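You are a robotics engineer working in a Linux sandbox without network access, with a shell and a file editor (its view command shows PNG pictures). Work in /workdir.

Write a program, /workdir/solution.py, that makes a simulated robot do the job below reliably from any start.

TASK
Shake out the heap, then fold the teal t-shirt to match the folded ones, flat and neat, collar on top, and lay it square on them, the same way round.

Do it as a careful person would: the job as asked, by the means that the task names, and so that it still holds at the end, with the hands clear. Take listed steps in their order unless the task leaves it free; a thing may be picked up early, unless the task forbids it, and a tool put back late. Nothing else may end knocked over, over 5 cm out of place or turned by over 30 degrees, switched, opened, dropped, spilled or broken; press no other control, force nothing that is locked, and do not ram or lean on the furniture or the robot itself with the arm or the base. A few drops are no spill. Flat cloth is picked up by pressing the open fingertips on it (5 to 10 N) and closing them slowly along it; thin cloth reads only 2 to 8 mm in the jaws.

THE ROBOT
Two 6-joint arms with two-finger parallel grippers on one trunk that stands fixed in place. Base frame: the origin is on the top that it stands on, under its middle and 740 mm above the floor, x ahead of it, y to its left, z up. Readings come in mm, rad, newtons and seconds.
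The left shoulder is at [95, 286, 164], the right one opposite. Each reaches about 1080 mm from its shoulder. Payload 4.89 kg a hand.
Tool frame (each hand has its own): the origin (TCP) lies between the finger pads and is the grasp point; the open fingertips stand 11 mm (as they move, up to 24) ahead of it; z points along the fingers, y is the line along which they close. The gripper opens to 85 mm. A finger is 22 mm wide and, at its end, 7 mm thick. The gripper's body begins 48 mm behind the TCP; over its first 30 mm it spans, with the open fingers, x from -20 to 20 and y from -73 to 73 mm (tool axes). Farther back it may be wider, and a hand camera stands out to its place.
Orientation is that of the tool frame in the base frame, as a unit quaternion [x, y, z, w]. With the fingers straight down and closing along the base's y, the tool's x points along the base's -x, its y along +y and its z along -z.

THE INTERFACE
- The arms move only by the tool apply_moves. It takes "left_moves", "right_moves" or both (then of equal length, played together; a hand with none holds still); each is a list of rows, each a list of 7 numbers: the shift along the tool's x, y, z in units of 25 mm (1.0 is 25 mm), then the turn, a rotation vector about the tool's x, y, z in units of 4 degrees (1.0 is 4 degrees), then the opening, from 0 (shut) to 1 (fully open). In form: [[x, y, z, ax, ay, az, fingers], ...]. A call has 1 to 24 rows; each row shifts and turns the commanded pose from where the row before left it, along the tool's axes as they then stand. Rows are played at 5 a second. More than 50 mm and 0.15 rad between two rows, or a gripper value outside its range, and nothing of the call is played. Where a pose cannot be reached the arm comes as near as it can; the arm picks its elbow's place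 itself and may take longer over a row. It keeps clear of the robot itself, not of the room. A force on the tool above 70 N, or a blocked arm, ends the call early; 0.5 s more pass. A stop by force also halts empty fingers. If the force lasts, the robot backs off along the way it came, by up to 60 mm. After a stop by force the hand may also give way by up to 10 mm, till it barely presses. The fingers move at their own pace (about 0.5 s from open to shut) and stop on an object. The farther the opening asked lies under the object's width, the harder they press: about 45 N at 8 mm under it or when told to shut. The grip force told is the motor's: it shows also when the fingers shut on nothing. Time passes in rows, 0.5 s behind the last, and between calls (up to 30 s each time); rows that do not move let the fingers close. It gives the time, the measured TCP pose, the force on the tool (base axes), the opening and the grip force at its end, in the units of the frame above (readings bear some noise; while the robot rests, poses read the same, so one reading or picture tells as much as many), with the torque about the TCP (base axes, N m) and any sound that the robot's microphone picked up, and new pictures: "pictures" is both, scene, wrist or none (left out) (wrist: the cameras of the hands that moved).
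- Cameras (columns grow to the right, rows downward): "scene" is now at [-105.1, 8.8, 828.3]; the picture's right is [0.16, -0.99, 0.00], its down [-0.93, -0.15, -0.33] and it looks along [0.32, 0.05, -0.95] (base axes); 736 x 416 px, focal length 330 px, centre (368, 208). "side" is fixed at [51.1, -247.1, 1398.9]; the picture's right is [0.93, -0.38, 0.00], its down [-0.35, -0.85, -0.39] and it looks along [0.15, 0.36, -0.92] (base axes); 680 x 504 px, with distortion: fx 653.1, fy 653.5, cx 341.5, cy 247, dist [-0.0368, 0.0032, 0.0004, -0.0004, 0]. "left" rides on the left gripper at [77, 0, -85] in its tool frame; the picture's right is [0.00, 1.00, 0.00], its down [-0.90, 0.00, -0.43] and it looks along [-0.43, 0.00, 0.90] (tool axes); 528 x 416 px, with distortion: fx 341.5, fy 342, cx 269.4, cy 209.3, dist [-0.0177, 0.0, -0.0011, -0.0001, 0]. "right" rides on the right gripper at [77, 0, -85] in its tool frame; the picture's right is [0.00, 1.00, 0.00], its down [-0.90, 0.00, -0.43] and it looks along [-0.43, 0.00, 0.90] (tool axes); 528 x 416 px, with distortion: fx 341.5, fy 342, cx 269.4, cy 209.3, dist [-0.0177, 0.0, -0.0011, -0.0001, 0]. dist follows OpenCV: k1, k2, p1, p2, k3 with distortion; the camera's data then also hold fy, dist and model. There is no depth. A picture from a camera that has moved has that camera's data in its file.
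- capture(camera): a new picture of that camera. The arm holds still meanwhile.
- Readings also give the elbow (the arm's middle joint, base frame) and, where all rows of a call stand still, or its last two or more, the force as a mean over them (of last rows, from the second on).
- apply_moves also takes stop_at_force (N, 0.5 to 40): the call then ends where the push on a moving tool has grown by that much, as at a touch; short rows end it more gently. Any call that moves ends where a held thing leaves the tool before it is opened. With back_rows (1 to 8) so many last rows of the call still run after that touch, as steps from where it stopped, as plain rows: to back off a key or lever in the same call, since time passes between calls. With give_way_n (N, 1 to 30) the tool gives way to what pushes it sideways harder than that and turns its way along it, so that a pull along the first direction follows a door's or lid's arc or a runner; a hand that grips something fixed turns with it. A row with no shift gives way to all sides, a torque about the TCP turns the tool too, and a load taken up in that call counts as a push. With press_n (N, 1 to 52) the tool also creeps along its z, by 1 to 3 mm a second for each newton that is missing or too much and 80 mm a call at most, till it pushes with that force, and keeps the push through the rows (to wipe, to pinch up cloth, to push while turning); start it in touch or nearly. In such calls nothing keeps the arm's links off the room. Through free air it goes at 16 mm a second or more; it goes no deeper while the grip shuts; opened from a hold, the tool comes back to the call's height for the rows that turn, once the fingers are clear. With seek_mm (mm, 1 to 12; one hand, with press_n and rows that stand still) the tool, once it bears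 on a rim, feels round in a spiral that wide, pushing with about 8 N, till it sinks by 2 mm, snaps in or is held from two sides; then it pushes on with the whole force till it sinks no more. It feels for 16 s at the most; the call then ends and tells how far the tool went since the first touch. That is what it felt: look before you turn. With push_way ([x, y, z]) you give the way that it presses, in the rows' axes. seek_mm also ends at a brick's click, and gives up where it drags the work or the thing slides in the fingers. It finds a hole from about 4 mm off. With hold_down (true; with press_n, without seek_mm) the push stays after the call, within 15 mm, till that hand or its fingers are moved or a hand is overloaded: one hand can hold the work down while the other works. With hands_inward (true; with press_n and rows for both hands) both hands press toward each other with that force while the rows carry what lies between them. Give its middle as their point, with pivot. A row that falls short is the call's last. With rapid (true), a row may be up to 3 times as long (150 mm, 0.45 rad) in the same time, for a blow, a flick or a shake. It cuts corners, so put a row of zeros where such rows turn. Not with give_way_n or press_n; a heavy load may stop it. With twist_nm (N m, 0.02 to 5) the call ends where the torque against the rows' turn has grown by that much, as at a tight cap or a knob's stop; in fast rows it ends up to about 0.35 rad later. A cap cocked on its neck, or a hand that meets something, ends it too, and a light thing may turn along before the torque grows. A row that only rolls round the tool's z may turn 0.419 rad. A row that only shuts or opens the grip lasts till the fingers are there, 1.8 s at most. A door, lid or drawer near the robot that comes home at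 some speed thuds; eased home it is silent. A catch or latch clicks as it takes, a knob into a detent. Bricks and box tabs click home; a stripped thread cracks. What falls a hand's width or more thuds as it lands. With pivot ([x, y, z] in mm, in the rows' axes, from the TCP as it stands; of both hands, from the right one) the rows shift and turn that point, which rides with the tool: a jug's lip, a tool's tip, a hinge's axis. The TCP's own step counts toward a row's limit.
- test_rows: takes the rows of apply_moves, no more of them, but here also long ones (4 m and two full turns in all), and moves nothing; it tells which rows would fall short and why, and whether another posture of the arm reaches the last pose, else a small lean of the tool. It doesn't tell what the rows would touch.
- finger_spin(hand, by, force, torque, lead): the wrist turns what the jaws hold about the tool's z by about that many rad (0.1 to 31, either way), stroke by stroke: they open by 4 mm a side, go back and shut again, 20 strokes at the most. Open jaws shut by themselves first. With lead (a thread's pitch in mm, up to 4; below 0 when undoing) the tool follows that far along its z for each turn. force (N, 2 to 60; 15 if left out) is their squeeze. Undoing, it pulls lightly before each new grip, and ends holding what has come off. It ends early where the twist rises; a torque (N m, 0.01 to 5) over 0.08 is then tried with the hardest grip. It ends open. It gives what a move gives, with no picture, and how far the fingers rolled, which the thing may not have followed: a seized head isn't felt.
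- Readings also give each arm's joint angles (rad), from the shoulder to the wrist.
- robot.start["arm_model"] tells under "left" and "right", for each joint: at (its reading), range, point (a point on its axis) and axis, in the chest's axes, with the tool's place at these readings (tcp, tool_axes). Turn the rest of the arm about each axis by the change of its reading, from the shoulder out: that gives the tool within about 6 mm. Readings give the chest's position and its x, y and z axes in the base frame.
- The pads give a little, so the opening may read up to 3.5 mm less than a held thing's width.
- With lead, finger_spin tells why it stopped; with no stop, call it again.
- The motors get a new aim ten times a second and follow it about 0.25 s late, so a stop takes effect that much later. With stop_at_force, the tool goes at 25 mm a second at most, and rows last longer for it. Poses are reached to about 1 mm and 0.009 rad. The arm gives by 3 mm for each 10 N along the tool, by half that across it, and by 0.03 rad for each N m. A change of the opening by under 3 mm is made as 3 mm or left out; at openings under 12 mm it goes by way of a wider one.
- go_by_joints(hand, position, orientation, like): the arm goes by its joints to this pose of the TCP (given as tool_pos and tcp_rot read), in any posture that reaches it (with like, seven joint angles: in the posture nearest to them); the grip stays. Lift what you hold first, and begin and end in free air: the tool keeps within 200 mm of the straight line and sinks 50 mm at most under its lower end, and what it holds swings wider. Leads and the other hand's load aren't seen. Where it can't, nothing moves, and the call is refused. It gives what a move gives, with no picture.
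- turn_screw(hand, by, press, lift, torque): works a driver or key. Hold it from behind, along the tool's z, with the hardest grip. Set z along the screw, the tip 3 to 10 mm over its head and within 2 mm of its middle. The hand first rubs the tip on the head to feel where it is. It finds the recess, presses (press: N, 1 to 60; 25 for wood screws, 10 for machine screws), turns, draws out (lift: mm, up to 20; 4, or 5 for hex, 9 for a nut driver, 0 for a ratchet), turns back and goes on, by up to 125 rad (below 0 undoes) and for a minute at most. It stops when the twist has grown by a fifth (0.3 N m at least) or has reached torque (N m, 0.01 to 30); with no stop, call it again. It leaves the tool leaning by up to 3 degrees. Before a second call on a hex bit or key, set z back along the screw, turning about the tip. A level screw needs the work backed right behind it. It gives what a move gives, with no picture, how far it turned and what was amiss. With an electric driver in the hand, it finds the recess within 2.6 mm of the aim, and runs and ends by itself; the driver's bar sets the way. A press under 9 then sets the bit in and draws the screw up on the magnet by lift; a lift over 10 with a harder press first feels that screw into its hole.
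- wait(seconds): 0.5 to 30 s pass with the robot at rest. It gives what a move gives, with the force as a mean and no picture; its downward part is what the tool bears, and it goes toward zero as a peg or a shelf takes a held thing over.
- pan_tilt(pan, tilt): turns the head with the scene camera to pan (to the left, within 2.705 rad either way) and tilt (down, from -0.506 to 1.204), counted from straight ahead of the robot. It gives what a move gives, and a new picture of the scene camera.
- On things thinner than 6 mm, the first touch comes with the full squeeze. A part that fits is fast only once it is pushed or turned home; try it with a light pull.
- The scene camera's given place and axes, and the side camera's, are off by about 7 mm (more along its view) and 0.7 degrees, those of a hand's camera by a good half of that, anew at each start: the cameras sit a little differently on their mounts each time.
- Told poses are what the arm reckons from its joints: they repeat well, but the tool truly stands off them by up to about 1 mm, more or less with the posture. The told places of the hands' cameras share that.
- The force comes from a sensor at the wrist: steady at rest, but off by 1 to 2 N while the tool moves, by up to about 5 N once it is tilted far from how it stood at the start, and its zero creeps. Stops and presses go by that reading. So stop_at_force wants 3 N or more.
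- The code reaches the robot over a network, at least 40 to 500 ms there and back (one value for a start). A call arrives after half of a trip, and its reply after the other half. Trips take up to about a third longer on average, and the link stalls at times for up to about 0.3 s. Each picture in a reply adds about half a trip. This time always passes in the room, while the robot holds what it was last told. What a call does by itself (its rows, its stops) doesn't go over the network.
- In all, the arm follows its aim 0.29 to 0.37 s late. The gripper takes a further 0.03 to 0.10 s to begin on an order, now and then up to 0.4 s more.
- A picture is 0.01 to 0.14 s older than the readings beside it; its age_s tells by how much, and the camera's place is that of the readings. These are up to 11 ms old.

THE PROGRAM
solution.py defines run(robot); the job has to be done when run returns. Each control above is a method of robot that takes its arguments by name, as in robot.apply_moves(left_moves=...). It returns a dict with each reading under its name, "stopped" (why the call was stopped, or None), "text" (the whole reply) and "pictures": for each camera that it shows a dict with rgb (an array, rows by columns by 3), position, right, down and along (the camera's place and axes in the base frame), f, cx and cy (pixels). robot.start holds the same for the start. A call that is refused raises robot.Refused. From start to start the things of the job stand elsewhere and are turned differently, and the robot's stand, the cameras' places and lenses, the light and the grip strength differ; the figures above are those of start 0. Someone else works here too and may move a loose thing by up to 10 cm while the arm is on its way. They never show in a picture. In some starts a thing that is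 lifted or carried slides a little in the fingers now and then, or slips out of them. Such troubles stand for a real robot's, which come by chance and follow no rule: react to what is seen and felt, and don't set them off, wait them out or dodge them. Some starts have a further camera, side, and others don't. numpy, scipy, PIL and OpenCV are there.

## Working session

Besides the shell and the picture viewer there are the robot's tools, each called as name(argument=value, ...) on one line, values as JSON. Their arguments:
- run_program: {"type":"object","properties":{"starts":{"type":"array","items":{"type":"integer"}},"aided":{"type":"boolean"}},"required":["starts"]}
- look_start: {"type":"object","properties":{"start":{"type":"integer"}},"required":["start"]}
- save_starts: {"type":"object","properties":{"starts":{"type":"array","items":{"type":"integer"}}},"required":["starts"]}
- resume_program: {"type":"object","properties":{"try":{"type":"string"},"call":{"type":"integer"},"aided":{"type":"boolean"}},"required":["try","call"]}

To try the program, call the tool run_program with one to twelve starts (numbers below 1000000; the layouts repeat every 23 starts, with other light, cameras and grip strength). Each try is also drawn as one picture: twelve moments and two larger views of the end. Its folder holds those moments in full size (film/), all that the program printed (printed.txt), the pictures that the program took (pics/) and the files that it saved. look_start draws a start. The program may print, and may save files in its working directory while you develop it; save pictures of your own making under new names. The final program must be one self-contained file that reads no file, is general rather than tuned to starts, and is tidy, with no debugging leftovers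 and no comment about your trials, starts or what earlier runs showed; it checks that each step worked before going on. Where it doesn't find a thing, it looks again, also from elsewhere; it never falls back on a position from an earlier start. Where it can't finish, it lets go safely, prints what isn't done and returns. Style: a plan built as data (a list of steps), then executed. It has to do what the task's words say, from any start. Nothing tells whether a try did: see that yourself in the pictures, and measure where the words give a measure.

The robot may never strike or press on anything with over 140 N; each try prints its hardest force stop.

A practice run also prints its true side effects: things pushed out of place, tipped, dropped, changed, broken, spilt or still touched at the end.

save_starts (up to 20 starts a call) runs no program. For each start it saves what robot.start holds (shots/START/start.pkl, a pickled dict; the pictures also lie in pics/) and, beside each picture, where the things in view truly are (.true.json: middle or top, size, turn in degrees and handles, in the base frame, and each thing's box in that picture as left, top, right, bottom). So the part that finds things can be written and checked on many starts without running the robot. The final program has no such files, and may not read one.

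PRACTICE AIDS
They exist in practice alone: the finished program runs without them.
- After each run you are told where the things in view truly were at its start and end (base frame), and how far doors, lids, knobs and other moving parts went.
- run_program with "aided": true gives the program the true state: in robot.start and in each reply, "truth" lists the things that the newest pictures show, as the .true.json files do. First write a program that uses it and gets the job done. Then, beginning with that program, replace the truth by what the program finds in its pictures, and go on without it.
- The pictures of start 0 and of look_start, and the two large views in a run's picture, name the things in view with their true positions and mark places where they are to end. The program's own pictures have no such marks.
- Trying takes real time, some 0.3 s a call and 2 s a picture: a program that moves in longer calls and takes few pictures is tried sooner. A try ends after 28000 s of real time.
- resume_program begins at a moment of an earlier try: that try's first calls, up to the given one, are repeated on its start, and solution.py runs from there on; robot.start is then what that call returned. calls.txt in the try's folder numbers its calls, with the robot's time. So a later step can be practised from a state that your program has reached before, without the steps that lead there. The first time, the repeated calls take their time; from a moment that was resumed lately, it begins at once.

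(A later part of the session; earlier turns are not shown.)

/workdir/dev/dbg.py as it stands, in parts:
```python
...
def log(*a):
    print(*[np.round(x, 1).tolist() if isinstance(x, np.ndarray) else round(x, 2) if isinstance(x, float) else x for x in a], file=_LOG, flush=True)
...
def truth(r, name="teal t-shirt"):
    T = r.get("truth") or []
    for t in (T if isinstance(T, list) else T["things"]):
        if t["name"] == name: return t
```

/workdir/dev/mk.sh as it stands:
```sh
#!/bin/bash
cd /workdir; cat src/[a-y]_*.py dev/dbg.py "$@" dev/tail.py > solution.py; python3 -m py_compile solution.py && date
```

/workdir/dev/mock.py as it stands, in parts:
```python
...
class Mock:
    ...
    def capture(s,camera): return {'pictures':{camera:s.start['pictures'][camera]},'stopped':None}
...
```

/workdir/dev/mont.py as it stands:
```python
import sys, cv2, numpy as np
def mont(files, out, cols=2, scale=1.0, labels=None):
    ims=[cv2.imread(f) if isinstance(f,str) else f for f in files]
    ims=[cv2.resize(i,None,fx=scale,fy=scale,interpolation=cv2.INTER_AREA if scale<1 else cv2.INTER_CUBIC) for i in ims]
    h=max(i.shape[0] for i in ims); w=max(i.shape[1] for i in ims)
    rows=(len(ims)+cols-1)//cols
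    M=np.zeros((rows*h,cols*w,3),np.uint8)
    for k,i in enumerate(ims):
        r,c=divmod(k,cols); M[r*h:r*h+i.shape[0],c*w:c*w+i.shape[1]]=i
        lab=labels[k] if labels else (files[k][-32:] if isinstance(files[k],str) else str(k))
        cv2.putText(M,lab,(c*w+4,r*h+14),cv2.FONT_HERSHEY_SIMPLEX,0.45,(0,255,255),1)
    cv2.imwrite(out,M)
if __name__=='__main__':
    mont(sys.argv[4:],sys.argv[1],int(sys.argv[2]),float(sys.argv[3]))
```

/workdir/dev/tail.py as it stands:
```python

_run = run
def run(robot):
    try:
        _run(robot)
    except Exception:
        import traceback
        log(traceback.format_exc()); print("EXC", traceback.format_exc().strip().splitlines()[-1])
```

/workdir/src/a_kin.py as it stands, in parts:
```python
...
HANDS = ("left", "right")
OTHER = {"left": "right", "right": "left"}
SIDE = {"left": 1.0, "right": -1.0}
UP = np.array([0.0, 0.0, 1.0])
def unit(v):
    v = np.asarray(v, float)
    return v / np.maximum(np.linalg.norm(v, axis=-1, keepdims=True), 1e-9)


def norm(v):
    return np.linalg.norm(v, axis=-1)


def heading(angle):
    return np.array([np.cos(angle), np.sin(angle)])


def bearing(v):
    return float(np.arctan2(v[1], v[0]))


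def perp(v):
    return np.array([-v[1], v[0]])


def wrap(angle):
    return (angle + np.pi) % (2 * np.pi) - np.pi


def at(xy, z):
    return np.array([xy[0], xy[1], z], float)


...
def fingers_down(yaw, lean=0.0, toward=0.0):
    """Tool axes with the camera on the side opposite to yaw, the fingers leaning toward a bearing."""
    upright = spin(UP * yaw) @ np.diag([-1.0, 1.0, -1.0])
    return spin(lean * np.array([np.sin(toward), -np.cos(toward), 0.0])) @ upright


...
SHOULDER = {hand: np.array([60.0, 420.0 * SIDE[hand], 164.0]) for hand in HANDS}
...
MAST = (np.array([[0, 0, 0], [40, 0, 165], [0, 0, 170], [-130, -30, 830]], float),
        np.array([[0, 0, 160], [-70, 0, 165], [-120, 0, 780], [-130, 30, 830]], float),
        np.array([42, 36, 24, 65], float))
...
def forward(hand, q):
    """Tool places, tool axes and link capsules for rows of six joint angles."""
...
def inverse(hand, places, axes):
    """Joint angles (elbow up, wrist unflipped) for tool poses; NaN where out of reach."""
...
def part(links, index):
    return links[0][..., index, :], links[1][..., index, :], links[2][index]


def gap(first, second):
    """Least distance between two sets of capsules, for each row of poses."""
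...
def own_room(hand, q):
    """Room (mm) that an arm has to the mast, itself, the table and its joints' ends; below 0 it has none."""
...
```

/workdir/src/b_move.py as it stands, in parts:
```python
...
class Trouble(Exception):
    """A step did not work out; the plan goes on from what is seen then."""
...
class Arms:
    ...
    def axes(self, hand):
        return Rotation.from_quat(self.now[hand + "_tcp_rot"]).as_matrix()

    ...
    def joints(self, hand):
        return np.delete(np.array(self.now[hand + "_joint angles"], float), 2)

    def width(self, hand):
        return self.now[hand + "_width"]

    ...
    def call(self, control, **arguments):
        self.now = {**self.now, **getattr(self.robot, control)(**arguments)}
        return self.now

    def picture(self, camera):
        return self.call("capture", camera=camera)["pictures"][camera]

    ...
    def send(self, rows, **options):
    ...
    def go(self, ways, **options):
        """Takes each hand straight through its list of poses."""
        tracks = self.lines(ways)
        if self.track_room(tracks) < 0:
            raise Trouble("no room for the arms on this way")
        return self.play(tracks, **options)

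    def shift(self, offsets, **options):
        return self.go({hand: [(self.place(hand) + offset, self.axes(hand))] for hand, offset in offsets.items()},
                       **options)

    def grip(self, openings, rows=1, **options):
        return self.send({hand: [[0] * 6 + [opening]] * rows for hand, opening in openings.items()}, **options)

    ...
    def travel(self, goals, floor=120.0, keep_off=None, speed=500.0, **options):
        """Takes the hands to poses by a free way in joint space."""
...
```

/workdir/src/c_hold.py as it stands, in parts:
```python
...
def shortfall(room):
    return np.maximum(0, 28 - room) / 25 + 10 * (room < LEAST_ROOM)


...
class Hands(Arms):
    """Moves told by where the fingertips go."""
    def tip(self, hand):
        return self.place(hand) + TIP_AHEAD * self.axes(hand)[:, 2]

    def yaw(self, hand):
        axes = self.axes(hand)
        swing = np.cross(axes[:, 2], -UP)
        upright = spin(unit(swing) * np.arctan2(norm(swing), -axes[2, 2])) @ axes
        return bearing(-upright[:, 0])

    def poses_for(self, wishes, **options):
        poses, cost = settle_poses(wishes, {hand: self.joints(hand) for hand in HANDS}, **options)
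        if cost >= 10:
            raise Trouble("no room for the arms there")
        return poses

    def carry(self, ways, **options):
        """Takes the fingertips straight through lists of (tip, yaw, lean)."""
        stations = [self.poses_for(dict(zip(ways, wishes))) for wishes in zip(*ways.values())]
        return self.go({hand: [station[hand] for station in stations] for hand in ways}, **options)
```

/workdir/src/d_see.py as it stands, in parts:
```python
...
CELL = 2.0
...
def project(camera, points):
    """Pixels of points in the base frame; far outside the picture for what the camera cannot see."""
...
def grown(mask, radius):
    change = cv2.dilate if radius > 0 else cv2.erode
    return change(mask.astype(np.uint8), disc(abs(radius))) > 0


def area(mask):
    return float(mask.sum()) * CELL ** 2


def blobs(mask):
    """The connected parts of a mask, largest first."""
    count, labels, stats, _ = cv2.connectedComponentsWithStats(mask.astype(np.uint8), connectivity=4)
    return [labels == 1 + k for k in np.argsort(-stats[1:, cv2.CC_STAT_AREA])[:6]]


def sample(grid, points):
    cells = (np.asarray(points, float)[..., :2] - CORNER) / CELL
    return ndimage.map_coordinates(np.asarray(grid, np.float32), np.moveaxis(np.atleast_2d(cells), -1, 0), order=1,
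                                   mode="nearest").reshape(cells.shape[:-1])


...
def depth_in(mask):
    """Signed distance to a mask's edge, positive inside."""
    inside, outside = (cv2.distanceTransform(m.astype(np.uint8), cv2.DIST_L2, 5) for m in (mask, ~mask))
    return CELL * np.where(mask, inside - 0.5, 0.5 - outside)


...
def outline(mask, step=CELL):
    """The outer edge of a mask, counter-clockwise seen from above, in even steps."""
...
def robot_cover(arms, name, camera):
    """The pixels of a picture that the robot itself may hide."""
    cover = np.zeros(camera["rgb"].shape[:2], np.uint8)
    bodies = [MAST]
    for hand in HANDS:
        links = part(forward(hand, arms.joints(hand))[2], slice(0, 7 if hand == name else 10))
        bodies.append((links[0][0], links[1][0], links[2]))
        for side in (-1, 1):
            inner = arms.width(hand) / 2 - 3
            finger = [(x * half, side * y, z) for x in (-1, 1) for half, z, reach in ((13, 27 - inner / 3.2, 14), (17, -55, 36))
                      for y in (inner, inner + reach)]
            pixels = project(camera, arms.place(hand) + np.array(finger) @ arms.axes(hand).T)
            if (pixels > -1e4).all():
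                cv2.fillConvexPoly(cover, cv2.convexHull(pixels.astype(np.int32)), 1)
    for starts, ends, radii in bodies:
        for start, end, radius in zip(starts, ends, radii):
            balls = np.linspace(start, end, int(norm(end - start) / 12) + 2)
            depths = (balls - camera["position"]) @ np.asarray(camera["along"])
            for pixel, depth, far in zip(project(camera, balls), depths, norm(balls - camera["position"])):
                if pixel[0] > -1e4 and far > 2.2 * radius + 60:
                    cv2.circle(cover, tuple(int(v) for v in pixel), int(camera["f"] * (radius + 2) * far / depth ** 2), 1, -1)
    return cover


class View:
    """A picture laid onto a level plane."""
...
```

View /workdir/dev/a.png

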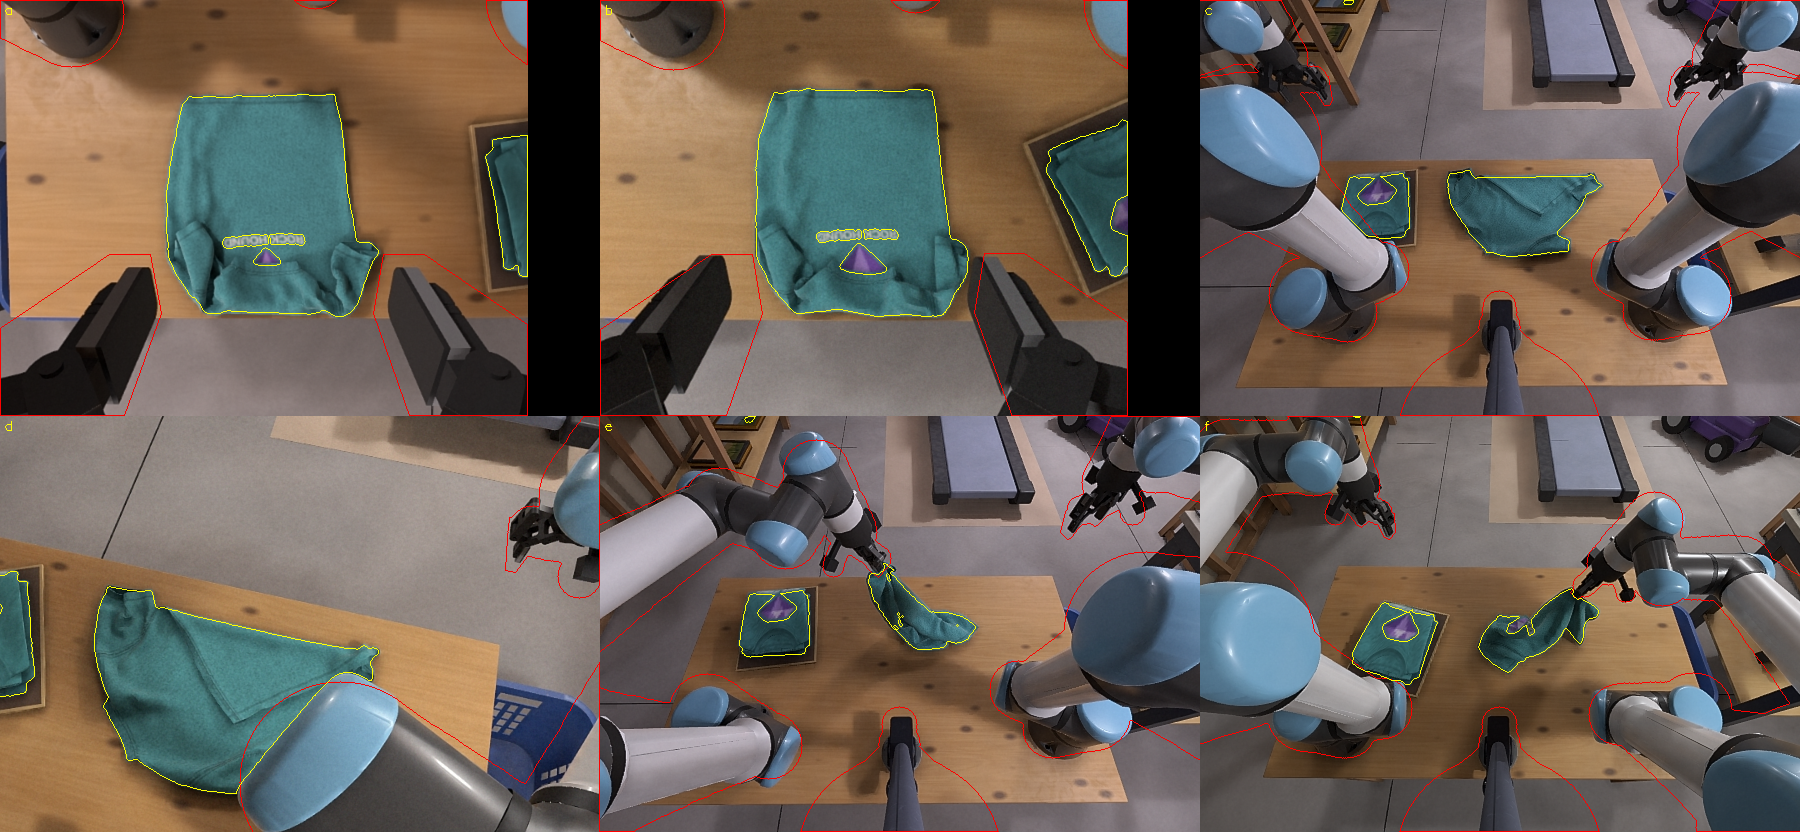

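```bash
cd /workdir && python3 - <<'E'
s=open('src/d_see.py').read()
s=s.replace("    bodies = [MAST]\n","    bodies = [part(MAST, slice(0, 3))]\n")
s=s.replace("((13, 27 - inner / 3.2, 14), (17, -55, 36))","((12, 25 - inner / 3.2, 12), (16, -55, 34))").replace("arms.width(hand) / 2 - 3","arms.width(hand) / 2 - 1")
open('src/d_see.py','w').write(s)
E
cat > dev/x_base.py <<'E'
import os, re
D = np.radians
START = int(re.findall(r"start(\d+)", os.getcwd() + "start11")[0])
def goodyaw(h, xy, yaw):
    want = bearing(np.asarray(xy) - SHOULDER[h][:2]) + SIDE[h] * 0.3
    return yaw if abs(wrap(yaw - want)) <= np.pi / 2 else yaw + np.pi
def pinch(A, spots, w=45, press=7, z=6, fix=True):
    spots = {h: (xy, goodyaw(h, xy, y) if fix else y) for h, (xy, y) in spots.items()}
    offs = {h: np.outer([0, .15, -.15, .3, -.3, .45, -.45, .6, -.6], heading(y)) for h, (xy, y) in spots.items()}
    low = A.poses_for({h: (at(xy, z), y, (0, 0)) for h, (xy, y) in spots.items()}, offsets=offs)
    A.travel({h: (p + 50 * UP, R) for h, (p, R) in low.items()}, opening={h: w / 85 for h in spots})
    A.go({h: [low[h]] for h in spots})
    A.send({h: [[0] * 6 + [w / 85]] * 2 + [[0] * 7] for h in spots}, press_n=press)
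def corners(A, tilt=1.05):
    A.call("pan_tilt", pan=0, tilt=tilt); return np.array(truth(A.now)["own_corners"])
def parkpose(h): return (at((560, 520 * SIDE[h]), 300), fingers_down(0))
def park(A, hands=HANDS):
    A.travel({h: parkpose(h) for h in hands}, opening={h: 1 for h in hands})
def inl(h, a): return np.array([0.3, -SIDE[h]]) * a
def lay(A, x0, x1, drop, yaws, lean=0.5, z=14):
    y = {h: A.tip(h)[1] - 3 * SIDE[h] for h in HANDS}; s = np.sign(x1 - x0)
    A.carry({h: [(at((x0, y[h]), drop + 10), yaws[h], inl(h, .2)), (at((x0 + 0.45 * (x1 - x0), y[h]), 0.4 * drop), yaws[h], inl(h, .2)), (at((x1, y[h]), z), yaws[h], inl(h, .05) + [-lean * s, 0])] for h in HANDS})
def release(A, hands=HANDS):
    A.grip({h: 0.4 for h in hands})
    A.shift({h: 60 * UP - 50 * A.axes(h)[:, 2] for h in hands}, speed=400)
def look(A, c, z=480, h="right"):
    A.travel({h: (at(np.array(c) + [70, 0], z), fingers_down(0, D(-25), 0)), OTHER[h]: parkpose(OTHER[h])}, opening={h: 1 for h in HANDS})
    p = A.picture(h); v = View(p, robot_cover(A, h, p), 4.0)
    cen = truth(A.now)["centre"]; m = ndimage.binary_fill_holes(max(blobs(grown(grown(v.teal, 4), -4)), key=lambda b: sample(depth_in(b), cen)))
    log("area", area(m))
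    return v, m
def to_diagonal(A, hold, C, x1):
    c = np.array(truth(A.robot.start)["centre"][:2]); free = OTHER[hold]
    A.travel({hold: (at(c, 120), fingers_down(-0.8 * SIDE[hold])), free: (at((520, 330 * SIDE[free]), 300), fingers_down(-0.5 * SIDE[free]))}, opening={hold: 0.45})
    A.shift({hold: -60 * UP}); A.grip({hold: 0})
    for k in range(2):
        free = OTHER[hold]; d = np.array([0.3, 0.95 * SIDE[hold]]); T = C - 60 * d; yw = -0.8 * SIDE[hold]
        A.carry({hold: [(at(T, 400), yw, inl(hold, .2)), (at(T, 590), yw, inl(hold, .4))]}, speed=450)
        P = corners(A, 0.7); i = np.argmin(P[:, 2]) if k == 0 else np.argmin(P[:2, 2]); length = 590 - P[i, 2]; log("length", length)
        A.carry({hold: [(at(T, length - 10), yw, inl(hold, .3)), (at(T + 200 * d, length - 200), yw, inl(hold, .3))]})
        P = corners(A)
        pinch(A, {free: (P[i, :2] + 8 * d, bearing(d) + np.pi / 2 * (k == 1))})
        if k == 0:
            A.send({free: [[0, 0, -1.8, 0, 0, 0, 0]] * 3, hold: [[0] * 6 + [1]] * 3})
            A.travel({hold: (at(C + [150, 380 * SIDE[hold]], 330), fingers_down(-0.5 * SIDE[hold]))})
            hold = free
    yaws = {h: A.yaw(h) for h in HANDS}
    A.carry({h: [(at((330, C[1] + (length / 2 - 45) * SIDE[h]), 380), yaws[h], inl(h, .3))] for h in HANDS}, speed=350)
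    A.shift({h: [0, 50 * SIDE[h], 0] for h in HANDS}, stop_at_force=3, speed=50); log("span", norm(A.tip("left") - A.tip("right")))
    lay(A, x1 - 300, x1, 320, yaws); release(A)
def shake(A, kind):
    def rows(h, steps): return [list(A.axes(h).T @ np.array(s, float) / 25) + [0, 0, 0, 0] for s in steps]
    if kind == 1: steps = [[0, 0, 70], [0, 0, 0], [0, 0, -70], [0, 0, 0]] * 2
    if kind == 2: steps = [[90, 0, 30], [0, 0, 0], [-90, 0, -30], [0, 0, 0]] * 2
    A.send({h: rows(h, steps + [[0, 0, 0]] * 3) for h in HANDS}, rapid=True)
E
cat > dev/e6.py <<'E'
def run(robot):
    k = [11, 12, 14, 18, 4, 20, 34, 35, 37, 41, 27, 43].index(START)
    arc = [115, 150, 175][k % 3]; shk = [0, 1, 2, 2][k // 3]; rel = k % 2; log("variant", arc, shk, rel)
    A = Hands(robot); C = np.array([350., -60.])
    to_diagonal(A, "left", C, 520)
    v, m = look(A, (360, -60)); L = outline(m); N = np.array(truth(A.now)["neck"][:2]); i = np.argmin(norm(L - N)); n = len(L)
    S = []
    for sg in (1, -1):
        j = i + sg * int(arc / CELL); t = unit(L[(j + 8) % n] - L[(j - 8) % n]); S.append((L[j % n] + 8 * perp(t), bearing(t)))
    S.sort(key=lambda s: -s[0][1]); log("spots", S)
    pinch(A, dict(zip(HANDS, S)), w=42)
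    sep = A.tip("left") - A.tip("right"); turn = np.pi / 2 - bearing(sep); yaws = {h: A.yaw(h) + turn for h in HANDS}; half = norm(sep) / 2
    yaws = {h: np.pi / 2 * np.sign(np.sin(yaws[h])) for h in HANDS}
    A.carry({h: [(A.tip(h) + 150 * UP, A.yaw(h), inl(h, .1)), (at((330, -60 + (half - 15) * SIDE[h]), 500), yaws[h], inl(h, .3))] for h in HANDS}, speed=350)
    if shk: shake(A, shk)
    A.shift({h: [0, 40 * SIDE[h], 0] for h in HANDS}, stop_at_force=3, speed=40); log("span", 2 * half, norm(A.tip("left") - A.tip("right")))
    corners(A, 0.75)
    if rel == 0:
        lay(A, 150, 570, 440, yaws); release(A)
    else:
        lay(A, 150, 555, 440, yaws, 0.0, 5)
        A.shift({h: [22, 0, 0] for h in HANDS}, opening={h: 0.5 for h in HANDS}, speed=60); A.shift({h: 100 * UP for h in HANDS})
    look(A, (360, -60), 560)
E
dev/mk.sh dev/x_base.py dev/e6.py
```

```text
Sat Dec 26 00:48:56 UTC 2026
```

run_program(starts=[11,12,14,18,4,20,34,35,37,41,27,43], aided=true)

```text
start 11: the program ran to its end; ended at 70 s after 35 calls; force stops 0; side effects: none; picture: runs/009_start11/film.png
truly, at the start (base frame, mm): teal t-shirt middle [256.0, 0.0, 30.0], its own corners (two of the hem, then the upper outer ends) [[185.0, 40.0, 2.0], [237.0, -25.0, 5.0], [222.0, -80.0, 1.0], [224.0, 101.0, 1.0]], the middle of its top edge [345.0, -49.0, 9.0], 18% lying open; folded teal t-shirt middle [391.0, 395.0, 40.0], turned 98.0 degrees; folded teal t-shirt middle [379.0, 385.0, 19.0], turned 95.0 degrees; shirt display board middle [386.0, 392.0, 5.0], turned 97.0 degrees
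truly, at the end (base frame, mm): teal t-shirt middle [478.0, -108.0, 11.0], its own corners (two of the hem, then the upper outer ends) [[416.0, -62.0, 5.0], [235.0, -177.0, 10.0], [454.0, 97.0, 1.0], [494.0, -304.0, 10.0]], the middle of its top edge [608.0, -79.0, -18.0], 47% lying open; folded teal t-shirt middle [391.0, 395.0, 40.0], turned 98.0 degrees; folded teal t-shirt middle [379.0, 385.0, 19.0], turned 95.0 degrees; shirt display board middle [386.0, 392.0, 5.0], turned 97.0 degrees
EXC <run_path>.Trouble: no free way for the arms

start 12: the program ran to its end; ended at 68 s after 35 calls; force stops 0; side effects: none; picture: runs/009_start12/film.png
truly, at the start (base frame, mm): teal t-shirt middle [372.0, -120.0, 30.0], its own corners (two of the hem, then the upper outer ends) [[292.0, -129.0, 2.0], [372.0, -151.0, 5.0], [392.0, -204.0, 1.0], [288.0, -57.0, 1.0]], the middle of its top edge [473.0, -107.0, 9.0], 18% lying open
truly, at the end (base frame, mm): teal t-shirt middle [394.0, -61.0, 5.0], its own corners (two of the hem, then the upper outer ends) [[155.0, -217.0, 2.0], [165.0, 73.0, 10.0], [457.0, 173.0, 8.0], [486.0, -277.0, 10.0]], the middle of its top edge [590.0, -52.0, 2.0], 89% lying open; folded teal t-shirt middle [320.0, 317.0, 40.0], turned 77.0 degrees; folded teal t-shirt middle [310.0, 319.0, 19.0], turned 75.0 degrees; shirt display board middle [314.0, 315.0, 5.0], turned 76.0 degrees
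EXC <run_path>.Trouble: no free way for the arms

start 14: the program ran to its end; ended at 73 s after 35 calls; force stops 0; side effects: none; picture: runs/009_start14/film.png
truly, at the start (base frame, mm): teal t-shirt middle [288.0, -47.0, 30.0], its own corners (two of the hem, then the upper outer ends) [[209.0, -37.0, 2.0], [281.0, -77.0, 5.0], [287.0, -134.0, 1.0], [222.0, 34.0, 1.0]], the middle of its top edge [390.0, -59.0, 9.0], 18% lying open; folded teal t-shirt middle [311.0, 369.0, 40.0], turned 66.0 degrees; folded teal t-shirt middle [301.0, 365.0, 19.0], turned 64.0 degrees; shirt display board middle [305.0, 369.0, 5.0], turned 65.0 degrees
truly, at the end (base frame, mm): teal t-shirt middle [412.0, -70.0, 5.0], its own corners (two of the hem, then the upper outer ends) [[174.0, -196.0, 2.0], [175.0, 94.0, 11.0], [474.0, 141.0, 5.0], [493.0, -286.0, 10.0]], the middle of its top edge [609.0, -71.0, 2.0], 87% lying open; folded teal t-shirt middle [311.0, 369.0, 40.0], turned 66.0 degrees; folded teal t-shirt middle [301.0, 365.0, 19.0], turned 64.0 degrees; shirt display board middle [305.0, 369.0, 5.0], turned 65.0 degrees
EXC <run_path>.Trouble: no free way for the arms

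start 18: the program ran to its end; ended at 73 s after 36 calls; force stops 0; side effects: none; picture: runs/009_start18/film.png
truly, at the start (base frame, mm): teal t-shirt middle [238.0, -11.0, 30.0], its own corners (two of the hem, then the upper outer ends) [[172.0, 35.0, 2.0], [217.0, -34.0, 5.0], [197.0, -87.0, 1.0], [217.0, 92.0, 1.0]], the middle of its top edge [322.0, -69.0, 9.0], 18% lying open; folded teal t-shirt middle [310.0, 472.0, 40.0], turned 111.0 degrees; folded teal t-shirt middle [301.0, 461.0, 19.0], turned 108.0 degrees; shirt display board middle [306.0, 468.0, 5.0], turned 110.0 degrees
truly, at the end (base frame, mm): teal t-shirt middle [388.0, -44.0, 3.0], its own corners (two of the hem, then the upper outer ends) [[147.0, -177.0, 2.0], [152.0, 117.0, 2.0], [420.0, 16.0, 14.0], [430.0, -180.0, 12.0]], the middle of its top edge [558.0, -53.0, -58.0], 74% lying open
EXC <run_path>.Trouble: no free way for the arms

start 4: the program ran to its end; ended at 74 s after 36 calls; force stops 0; side effects: none; picture: runs/009_start4/film.png
truly, at the start (base frame, mm): teal t-shirt middle [288.0, -119.0, 30.0], its own corners (two of the hem, then the upper outer ends) [[207.0, -111.0, 2.0], [281.0, -150.0, 5.0], [289.0, -206.0, 1.0], [219.0, -40.0, 1.0]], the middle of its top edge [389.0, -128.0, 9.0], 18% lying open; folded teal t-shirt middle [279.0, 285.0, 40.0], turned 88.0 degrees
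truly, at the end (base frame, mm): teal t-shirt middle [399.0, -60.0, 5.0], its own corners (two of the hem, then the upper outer ends) [[157.0, -212.0, 2.0], [149.0, 82.0, 2.0], [471.0, 139.0, 1.0], [473.0, -224.0, 16.0]], the middle of its top edge [603.0, -53.0, -9.0], 86% lying open; folded teal t-shirt middle [279.0, 285.0, 40.0], turned 88.0 degrees; folded teal t-shirt middle [270.0, 284.0, 19.0], turned 85.0 degrees; shirt display board middle [274.0, 282.0, 5.0], turned 86.0 degrees
EXC <run_path>.Trouble: no free way for the arms

start 20: the program ran to its end; ended at 75 s after 36 calls; force stops 0; side effects: none; picture: runs/009_start20/film.png
truly, at the start (base frame, mm): teal t-shirt middle [268.0, -6.0, 30.0], its own corners (two of the hem, then the upper outer ends) [[190.0, 14.0, 2.0], [257.0, -34.0, 5.0], [257.0, -91.0, 1.0], [212.0, 83.0, 1.0]], the middle of its top edge [367.0, -29.0, 9.0], 18% lying open; folded teal t-shirt middle [370.0, 362.0, 40.0], turned 115.0 degrees; folded teal t-shirt middle [362.0, 353.0, 19.0], turned 112.0 degrees; shirt display board middle [366.0, 357.0, 5.0], turned 113.0 degrees
truly, at the end (base frame, mm): teal t-shirt middle [403.0, -36.0, 3.0], its own corners (two of the hem, then the upper outer ends) [[153.0, -176.0, 5.0], [160.0, 140.0, 11.0], [499.0, 188.0, 19.0], [494.0, -298.0, 14.0]], the middle of its top edge [607.0, -54.0, -16.0], 92% lying open; folded teal t-shirt middle [370.0, 362.0, 40.0], turned 115.0 degrees; folded teal t-shirt middle [362.0, 353.0, 19.0], turned 112.0 degrees; shirt display board middle [366.0, 357.0, 5.0], turned 113.0 degrees
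EXC <run_path>.Trouble: no free way for the arms

start 34: the program ran to its end; ended at 74 s after 36 calls; force stops 0; side effects: none; picture: runs/009_start34/film.png
truly, at the start (base frame, mm): teal t-shirt middle [256.0, 0.0, 30.0], its own corners (two of the hem, then the upper outer ends) [[185.0, 40.0, 2.0], [237.0, -25.0, 5.0], [222.0, -79.0, 1.0], [224.0, 101.0, 1.0]], the middle of its top edge [345.0, -48.0, 9.0], 18% lying open; folded teal t-shirt middle [391.0, 396.0, 40.0], turned 98.0 degrees; folded teal t-shirt middle [379.0, 385.0, 19.0], turned 95.0 degrees; shirt display board middle [386.0, 392.0, 5.0], turned 97.0 degrees
truly, at the end (base frame, mm): teal t-shirt middle [390.0, -64.0, 7.0], its own corners (two of the hem, then the upper outer ends) [[240.0, -183.0, 5.0], [207.0, 78.0, 2.0], [472.0, 129.0, 1.0], [424.0, -224.0, 17.0]], the middle of its top edge [594.0, -77.0, 2.0], 76% lying open; folded teal t-shirt middle [391.0, 396.0, 40.0], turned 98.0 degrees; folded teal t-shirt middle [379.0, 385.0, 19.0], turned 95.0 degrees; shirt display board middle [386.0, 392.0, 5.0], turned 97.0 degrees
EXC <run_path>.Trouble: no free way for the arms

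start 35: the program ran to its end; ended at 82 s after 36 calls; force stops 0; side effects: none; picture: runs/009_start35/film.png
truly, at the start (base frame, mm): teal t-shirt middle [372.0, -120.0, 30.0], its own corners (two of the hem, then the upper outer ends) [[292.0, -129.0, 2.0], [372.0, -151.0, 5.0], [392.0, -204.0, 1.0], [288.0, -57.0, 1.0]], the middle of its top edge [473.0, -107.0, 9.0], 18% lying open; folded teal t-shirt middle [320.0, 317.0, 40.0], turned 77.0 degrees; folded teal t-shirt middle [310.0, 319.0, 19.0], turned 75.0 degrees; shirt display board middle [314.0, 315.0, 5.0], turned 76.0 degrees
truly, at the end (base frame, mm): teal t-shirt middle [394.0, -67.0, 5.0], its own corners (two of the hem, then the upper outer ends) [[179.0, -214.0, 2.0], [156.0, 71.0, 2.0], [456.0, 163.0, 1.0], [474.0, -245.0, 26.0]], the middle of its top edge [591.0, -50.0, 2.0], 86% lying open; folded teal t-shirt middle [320.0, 317.0, 40.0], turned 77.0 degrees; folded teal t-shirt middle [310.0, 319.0, 19.0], turned 75.0 degrees; shirt display board middle [314.0, 315.0, 5.0], turned 76.0 degrees
EXC <run_path>.Trouble: no free way for the arms

start 37: the program ran to its end; ended at 71 s after 36 calls; force stops 0; side effects: none; picture: runs/009_start37/film.png
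truly, at the start (base frame, mm): teal t-shirt middle [288.0, -47.0, 30.0], its own corners (two of the hem, then the upper outer ends) [[209.0, -37.0, 2.0], [281.0, -77.0, 5.0], [287.0, -134.0, 1.0], [222.0, 34.0, 1.0]], the middle of its top edge [390.0, -59.0, 9.0], 18% lying open; folded teal t-shirt middle [311.0, 369.0, 40.0], turned 66.0 degrees; folded teal t-shirt middle [301.0, 365.0, 19.0], turned 64.0 degrees; shirt display board middle [305.0, 369.0, 5.0], turned 65.0 degrees
truly, at the end (base frame, mm): teal t-shirt middle [415.0, -42.0, 4.0], its own corners (two of the hem, then the upper outer ends) [[167.0, -196.0, 2.0], [176.0, 128.0, 10.0], [549.0, 207.0, 11.0], [522.0, -302.0, 10.0]], the middle of its top edge [622.0, -50.0, 2.0], 94% lying open; folded teal t-shirt middle [311.0, 369.0, 40.0], turned 66.0 degrees; folded teal t-shirt middle [301.0, 365.0, 19.0], turned 64.0 degrees; shirt display board middle [305.0, 369.0, 5.0], turned 65.0 degrees
EXC <run_path>.Trouble: no free way for the arms

start 41: the program ran to its end; ended at 73 s after 36 calls; force stops 0; side effects: none; picture: runs/009_start41/film.png
truly, at the start (base frame, mm): teal t-shirt middle [238.0, -11.0, 30.0], its own corners (two of the hem, then the upper outer ends) [[172.0, 35.0, 2.0], [217.0, -34.0, 5.0], [197.0, -87.0, 1.0], [217.0, 92.0, 1.0]], the middle of its top edge [322.0, -69.0, 9.0], 18% lying open
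truly, at the end (base frame, mm): teal t-shirt middle [372.0, -69.0, 6.0], its own corners (two of the hem, then the upper outer ends) [[200.0, -208.0, 5.0], [225.0, 7.0, 5.0], [449.0, 170.0, 12.0], [412.0, -234.0, 16.0]], the middle of its top edge [555.0, -65.0, -24.0], 70% lying open
EXC <run_path>.Trouble: no free way for the arms

start 27: the program ran to its end; ended at 78 s after 37 calls; force stops 1, the hardest at 70 N; side effects: none; picture: runs/009_start27/film.png
truly, at the start (base frame, mm): teal t-shirt middle [288.0, -120.0, 30.0], its own corners (two of the hem, then the upper outer ends) [[207.0, -112.0, 2.0], [281.0, -150.0, 5.0], [289.0, -206.0, 1.0], [219.0, -40.0, 1.0]], the middle of its top edge [389.0, -128.0, 9.0], 18% lying open; folded teal t-shirt middle [279.0, 285.0, 40.0], turned 88.0 degrees; folded teal t-shirt middle [270.0, 284.0, 19.0], turned 85.0 degrees; shirt display board middle [274.0, 282.0, 5.0], turned 86.0 degrees
truly, at the end (base frame, mm): teal t-shirt middle [397.0, 130.0, 25.0], its own corners (two of the hem, then the upper outer ends) [[284.0, 139.0, 102.0], [502.0, 188.0, 11.0], [359.0, 94.0, 56.0], [372.0, 68.0, 3.0]], the middle of its top edge [280.0, 114.0, 48.0], 19% lying open; folded teal t-shirt middle [282.0, 290.0, 40.0], turned 87.0 degrees; folded teal t-shirt middle [270.0, 284.0, 19.0], turned 85.0 degrees; shirt display board middle [274.0, 282.0, 5.0], turned 86.0 degrees
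EXC <run_path>.Trouble: no free way for the arms

start 43: the program ran to its end; ended at 76 s after 36 calls; force stops 0; side effects: none; picture: runs/009_start43/film.png
truly, at the start (base frame, mm): teal t-shirt middle [268.0, -6.0, 30.0], its own corners (two of the hem, then the upper outer ends) [[190.0, 14.0, 2.0], [257.0, -34.0, 5.0], [257.0, -91.0, 1.0], [212.0, 83.0, 1.0]], the middle of its top edge [367.0, -29.0, 9.0], 18% lying open; folded teal t-shirt middle [370.0, 362.0, 40.0], turned 115.0 degrees; folded teal t-shirt middle [363.0, 353.0, 19.0], turned 112.0 degrees; shirt display board middle [366.0, 357.0, 5.0], turned 113.0 degrees
truly, at the end (base frame, mm): teal t-shirt middle [411.0, -30.0, 5.0], its own corners (two of the hem, then the upper outer ends) [[160.0, -150.0, 2.0], [186.0, 131.0, 2.0], [462.0, 108.0, 5.0], [484.0, -276.0, 9.0]], the middle of its top edge [611.0, -57.0, -14.0], 86% lying open; folded teal t-shirt middle [370.0, 362.0, 40.0], turned 115.0 degrees; folded teal t-shirt middle [363.0, 353.0, 19.0], turned 112.0 degrees; shirt display board middle [366.0, 357.0, 5.0], turned 113.0 degrees
EXC <run_path>.Trouble: no free way for the arms
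```

```bash
cd /workdir; ls runs/009_start37/film; for s in 11 12 14 18 4 20 34 35 37 41 27 43; do echo $s $(grep -hE "^(variant|span|length|area)" runs/009_start$s/log.txt | tr '\n' ' '); done; tail -32 runs/009_start27/log.txt | cut -c1-200 | head -22
```

```text
00_0s.png
01_5s.png
02_14s.png
03_20s.png
04_25s.png
05_35s.png
06_40s.png
07_51s.png
08_57s.png
09_63s.png
10_70s.png
11_71s.png
11 variant 115 0 0 length 382.0 length 520.0 span 529.78 area 56556.0 span 162.95 213.43
12 variant 150 0 1 length 374.0 length 485.0 span 411.17 area 81248.0 span 273.53 321.05
14 variant 175 0 0 length 410.0 length 481.0 span 447.79 area 110684.0 span 284.97 320.93
18 variant 115 1 1 length 395.0 length 486.0 span 462.59 area 108804.0 span 193.36 196.12
4 variant 150 1 0 length 399.0 length 462.0 span 435.24 area 113620.0 span 270.57 305.06
20 variant 175 1 1 length 401.0 length 489.0 span 484.02 area 117072.0 span 307.75 331.49
34 variant 115 2 0 length 382.0 length 464.0 span 389.36 area 91020.0 span 212.46 262.38
35 variant 150 2 1 length 372.0 length 487.0 span 423.93 area 89048.0 span 277.18 315.5
37 variant 175 2 0 length 398.0 length 469.0 span 475.71 area 116028.0 span 309.81 339.09
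41 variant 115 2 1 length 401.0 length 476.0 span 463.26 area 119444.0 span 194.5 222.04
27 variant 150 2 0 length 362.0 length 517.0 span 467.82 area 73032.0 span 235.75 286.83
43 variant 175 2 1 length 392.0 length 490.0 span 497.98 area 110328.0 span 289.75 305.82
area 73032.0
spots [(array([180.94418712, 197.91813625]), -0.22712895941670402), (array([376.5966429 ,  70.80523039]), 0.557325541027674)]
#27 t=53.6 real=480 cpu=1.1 apply_moves  travel<pinch | l [182, 199, 77] F[0.5, 0.3, 0.4] w41.8 | r [374, 72, 79] F[0.1, 0.0, 0.6] w42.5
#28 t=54.7 real=489 cpu=1.1 apply_moves  go<pinch | l [184, 198, 69] F[0.1, -0.8, 3.9] w42.1 | r [376, 72, 65] F[-0.3, -0.2, -0.3] w42.1 STOP stopped in row 2 (left hand): the force on the tool passed
#29 t=59.9 real=538 cpu=1.1 apply_moves  pinch | l [184, 198, 70] F[1.5, 0.3, 7.4] w0.0 | r [376, 73, 33] F[-1.1, -1.5, 6.6] w0.0
#30 t=61.1 real=551 cpu=1.1 apply_moves  go<carry | l [181, 200, 200] F[-0.2, 0.1, -0.2] w0.0 | r [374, 69, 162] F[0.2, -0.3, 0.1] w0.0 STOP stopped in row 3 (left hand): the held thing left the tool;
#31 t=64.1 real=557 cpu=1.1 apply_moves  shake | l [182, 201, 200] F[0.5, 0.7, 0.2] w0.0 | r [374, 68, 162] F[0.3, 0.1, 0.3] w0.0
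#32 t=66.6 real=559 cpu=1.1 apply_moves  go<shift | l [181, 240, 200] F[0.4, 0.2, 0.4] w0.0 | r [374, 29, 162] F[0.4, 0.1, 0.0] w0.0
span 235.75 286.83
#33 t=67.9 real=561 cpu=1.2 pan_tilt  corners
     truth [[284.0, 139.0, 102.0], [502.0, 188.0, 11.0], [359.0, 94.0, 56.0], [372.0, 68.0, 3.0]] neck [280.0, 114.0, 48.0] open 0.19 top 103.0
#34 t=71.6 real=565 cpu=1.2 apply_moves  go<carry<lay | l [150, 240, 457] F[0.0, 1.0, 0.1] w0.0 | r [160, 28, 454] F[0.1, 0.4, -0.4] w0.0
#35 t=75.2 real=568 cpu=1.2 apply_moves  go<carry<lay | l [580, 237, 34] F[0.0, -1.4, 0.1] w0.0 | r [580, 32, 35] F[0.6, -0.7, 0.9] w0.0
#36 t=76.4 real=569 cpu=1.2 apply_moves  grip<release | l [580, 237, 34] F[-0.2, -1.2, 0.3] w33.8 | r [580, 32, 34] F[0.5, -0.5, 1.1] w33.8
#37 t=77.6 real=570 cpu=1.2 apply_moves  go<shift<release | l [603, 239, 138] F[0.2, -1.6, -0.3] w33.8 | r [603, 30, 138] F[0.4, -1.1, -0.3] w33.8
Traceback (most recent call last):
  File "solution.py", line 642, in run
    _run(robot)
    ~~~~^^^^^^^
  File "solution.py", line 637, in run
    look(A, (360, -60), 560)
    ~~~~^^^^^^^^^^^^^^^^^^^^
```

```bash
cd /workdir && python3 dev/oshow.py 6 2.4 100,650,-450,300 $(for s in 11 12 14 18 4 20 34 35 37 41 27 43; do echo "009_start$s:24-27right"; done) && cp dev/a.png dev/b.png && python3 - <<'E'
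import sys,glob,cv2,numpy as np; sys.path.insert(0,'/workdir/dev')
from mont import mont
S=[11,12,14,18,4,20,34,35,37,41,27,43]
ims=[cv2.imread(sorted(glob.glob(f'/workdir/runs/009_start{s}/film/11*'))[0]) for s in S]; print(ims[0].shape)
h,w=ims[0].shape[:2]
mont([i[h//6:,w//6:-w//6] for i in ims],'/workdir/dev/a.png',6,312/(w-2*(w//6)),[str(s) for s in S])
a,b=cv2.imread('/workdir/dev/a.png'),cv2.imread('/workdir/dev/b.png'); W=min(a.shape[1],b.shape[1])
cv2.imwrite('/workdir/dev/a.png',np.vstack([b[:,:W],a[:,:W]]))
E
```

```text
(400, 640, 3)
```

View /workdir/dev/a.png

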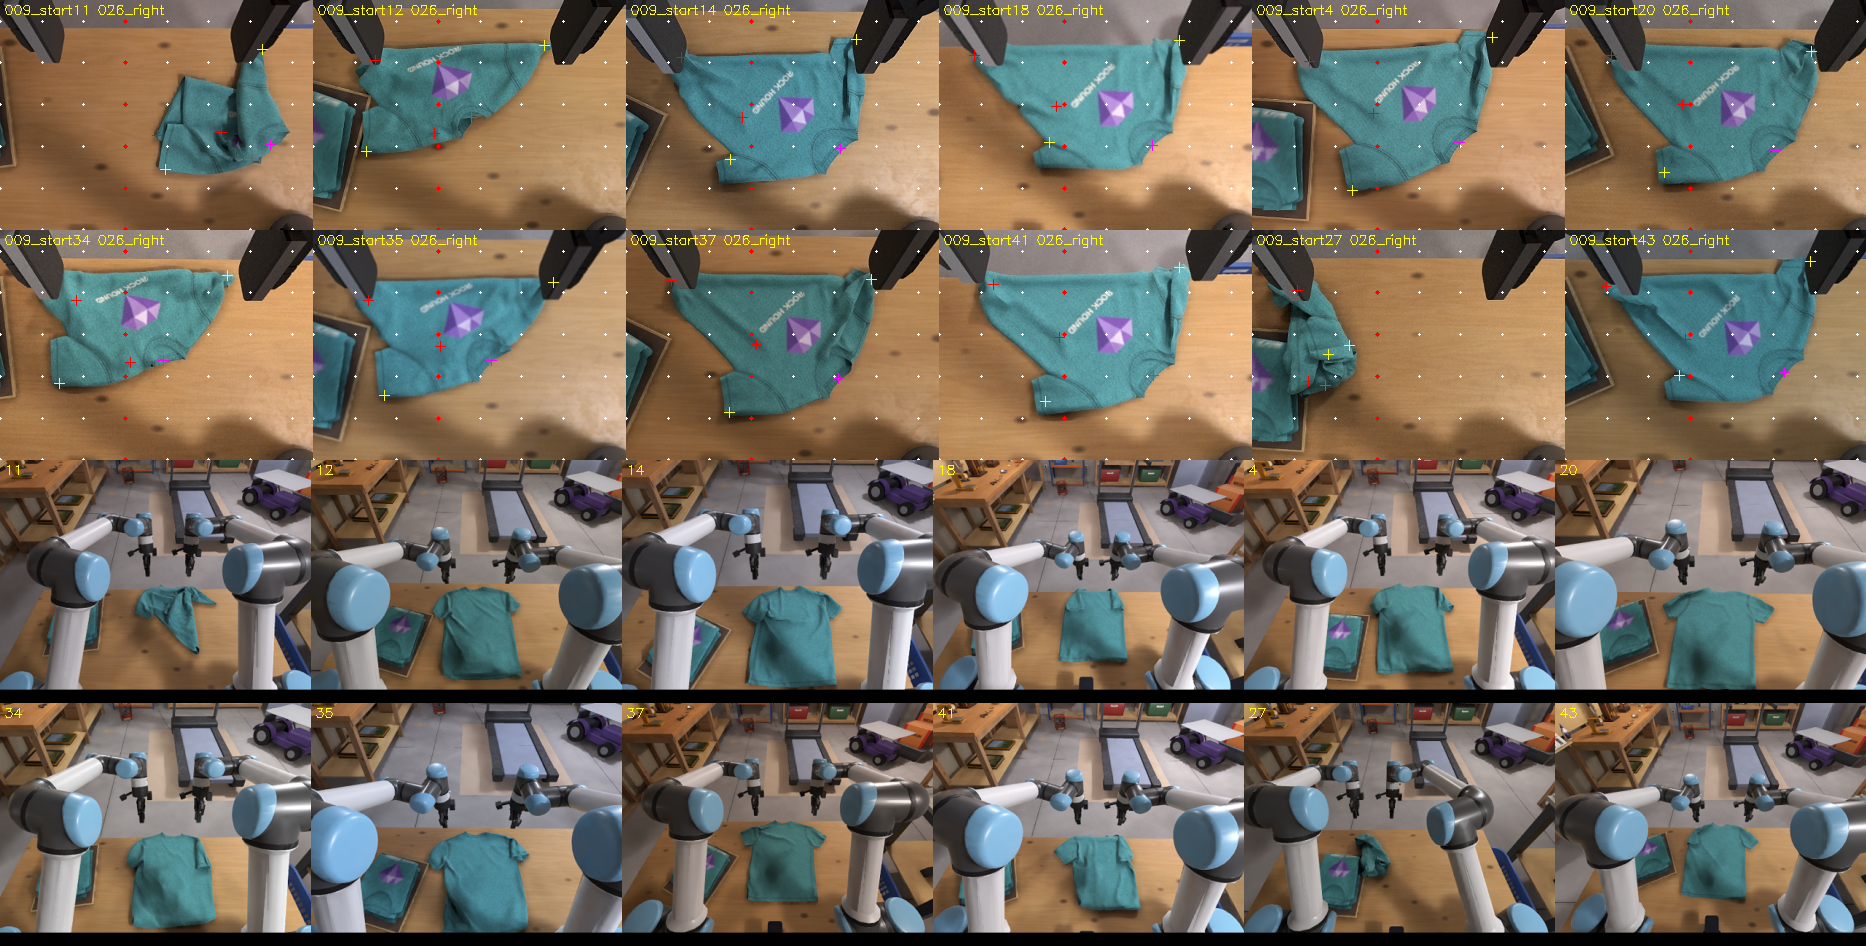

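```bash
cd /workdir && cat >> src/d_see.py <<'E'


REST = {hand: (at((500, 470 * SIDE[hand]), 300), fingers_down(0.0)) for hand in HANDS}


class Eyes(Hands):
    """Looks at places on the table with the cameras."""

    def __init__(self, robot):
        super().__init__(robot)
        self.mounts = {}
        for hand in HANDS:
            camera, (place, axes) = robot.start["pictures"][hand], self.pose(hand)
            self.mounts[hand] = {**camera, "position": axes.T @ (camera["position"] - place),
                                 **{axis: axes.T @ camera[axis] for axis in ("right", "down", "along")}}

    def view(self, name, height=4.0):
        camera = self.picture(name)
        return View(camera, robot_cover(self, name, camera), height)

    def head_view(self, target, height=4.0):
        toward = np.asarray(target, float) - self.robot.start["pictures"]["scene"]["position"]
        tilt = min(1.2, np.arctan2(-toward[2], norm(toward[:2])))
        camera = self.call("pan_tilt", pan=0.5 * bearing(toward), tilt=float(tilt))["pictures"]["scene"]
        return View(camera, robot_cover(self, "scene", camera), height)

    def lookouts(self, hand, points, other_q):
        """Poses from which a hand's camera sees the points past the arms, and their costs."""
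        mount, count = self.mounts[hand], 2500
        middle = (points.min(0) + points.max(0)) / 2
        eyes = middle + self.dice.uniform([-130, -130, 300], [130, 130, 680], (count, 3))
        along = unit(middle + self.dice.uniform(-150, 150, (count, 3)) * [1, 1, 0] - eyes)
        right = unit(np.cross(along, np.c_[heading(self.dice.uniform(-np.pi, np.pi, count)).T, np.zeros(count)]))
        axes = np.stack([right, np.cross(along, right), along], -1) @ np.array([mount[k] for k in ("right", "down", "along")])
        axes = Rotation.from_matrix(axes).as_matrix()
        places = eyes - axes @ mount["position"]
        u, v = np.moveaxis(project(mount, (points - places[:, None]) @ axes), -1, 0)
        rows, columns = mount["rgb"].shape[:2]
        tip_u, tip_v = project(mount, [13, 38, 14])
        hidden = (v > tip_v - 6) & (abs(u - mount["cx"]) > tip_u - mount["cx"] - 6)
        cost = 20 * (hidden | (u < 6) | (v < 6) | (u > columns - 6) | (v > rows - 6)).mean(1)
        cost += (eyes[:, 2] - middle[2]) / 500 + 3 * norm((eyes - middle)[:, :2]) / (eyes[:, 2] - middle[2])
        best = np.argsort(cost)[:400]
        places, axes, eyes, cost = places[best], axes[best], eyes[best], cost[best]
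        q = inverse(hand, places, axes)
        links, others = forward(hand, np.nan_to_num(q))[2], forward(OTHER[hand], other_q)[2]
        cost += shortfall(np.minimum(own_room(hand, q), gap(links, others))) + 0.08 * np.nan_to_num(norm(q - self.joints(hand)))
        for point in points:
            ray = (eyes[:, None], point[None, None], np.zeros(1))
            cost += 20 / len(points) * (np.min([gap(ray, part(links, slice(0, 7))), gap(ray, others), gap(ray, MAST)], 0) < 0)
        return places, axes, cost

    def look(self, points, height=4.0):
        """A view of points on the table from above; both hands end open."""
        points, options = np.c_[points, np.full(len(points), height)], []
        for hand in HANDS:
            places, axes, cost = self.lookouts(hand, points, inverse(OTHER[hand], *REST[OTHER[hand]]))
            options += [(cost[k], hand, (places[k], axes[k])) for k in np.argsort(cost)[:3]]
        for _, hand, pose in sorted(options, key=lambda option: option[0]):
            try:
                self.travel({hand: pose, OTHER[hand]: REST[OTHER[hand]]}, opening=dict.fromkeys(HANDS, 1.0), rest=1)
                return self.view(hand, height)
            except Trouble:
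                continue
        raise Trouble("no place to look from")
E
python3 - <<'E'
s=open('/workdir/dev/x_base.py').read()
a=s.index('def look('); b=s.index('def to_diagonal')
s=s[:a]+'''def box(c, hx, hy): return np.array(c) + np.array([[sx * hx, sy * hy] for sx in (-1, 0, 1) for sy in (-1, 0, 1)])
def look(A, c, hx=260, hy=280, z=4.0):
    v = A.look(box(c, hx, hy), z)
    m = ndimage.binary_fill_holes(max(blobs(grown(grown(v.teal | v.purple, 4), -4)), key=lambda b: sample(depth_in(b), c)))
    log("area", area(m))
    return v, m
'''+s[b:]
open('/workdir/dev/x_base.py','w').write(s)
E
cat > dev/e7.py <<'E'
def run(robot):
    st = robot.start
    if not st.get("pictures") or "left" not in st["pictures"]:
        st["pictures"] = {c: robot.capture(camera=c)["pictures"][c] for c in ("left", "right", "scene")}
    A = Eyes(robot)
    look(A, (390, -50))
E
dev/mk.sh dev/x_base.py dev/e7.py && python3 dev/mock.py 14; tail -3 runs/009_start37/calls.txt | cut -c1-200;  tail -1 runs/009_start20/calls.txt | cut -c1-200
```

```text
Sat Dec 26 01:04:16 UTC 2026
EXC ValueError: max() iterable argument is empty
Traceback (most recent call last):
  File "/workdir/solution.py", line 690, in run
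    _run(robot)
    ~~~~^^^^^^^
  File "/workdir/solution.py", line 685, in run
    look(A, (390, -50))
    ~~~~^^^^^^^^^^^^^^^
  File "/workdir/solution.py", line 653, in look
    m = ndimage.binary_fill_holes(max(blobs(grown(grown(v.teal | v.purple, 4), -4)), key=lambda b: sample(depth_in(b), c)))
                                  ~~~^^^^^^^^^^^^^^^^^^^^^^^^^^^^^^^^^^^^^^^^^^^^^^^^^^^^^^^^^^^^^^^^^^^^^^^^^^^^^^^^^^^^^
ValueError: max() iterable argument is empty


34 68.4 s apply_moves
35 69.7 s apply_moves
36 71.0 s apply_moves
36 74.8 s apply_moves
```

resume_program(try="009_start37", call=36, aided=true)

```text
start 37: the program ran to its end; ended at 76 s after 5 calls; force stops 0; side effects: none; picture: runs/010_start37/film.png
truly, at the start (base frame, mm): teal t-shirt middle [288.0, -47.0, 30.0], its own corners (two of the hem, then the upper outer ends) [[209.0, -37.0, 2.0], [281.0, -77.0, 5.0], [287.0, -134.0, 1.0], [222.0, 34.0, 1.0]], the middle of its top edge [390.0, -59.0, 9.0], 18% lying open; folded teal t-shirt middle [311.0, 369.0, 40.0], turned 66.0 degrees; folded teal t-shirt middle [301.0, 365.0, 19.0], turned 64.0 degrees; shirt display board middle [305.0, 369.0, 5.0], turned 65.0 degrees
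truly, at the end (base frame, mm): teal t-shirt middle [415.0, -42.0, 4.0], its own corners (two of the hem, then the upper outer ends) [[167.0, -196.0, 2.0], [176.0, 128.0, 10.0], [549.0, 207.0, 11.0], [522.0, -302.0, 10.0]], the middle of its top edge [622.0, -50.0, 2.0], 94% lying open; folded teal t-shirt middle [311.0, 369.0, 40.0], turned 66.0 degrees; folded teal t-shirt middle [301.0, 365.0, 19.0], turned 64.0 degrees; shirt display board middle [305.0, 369.0, 5.0], turned 65.0 degrees
```

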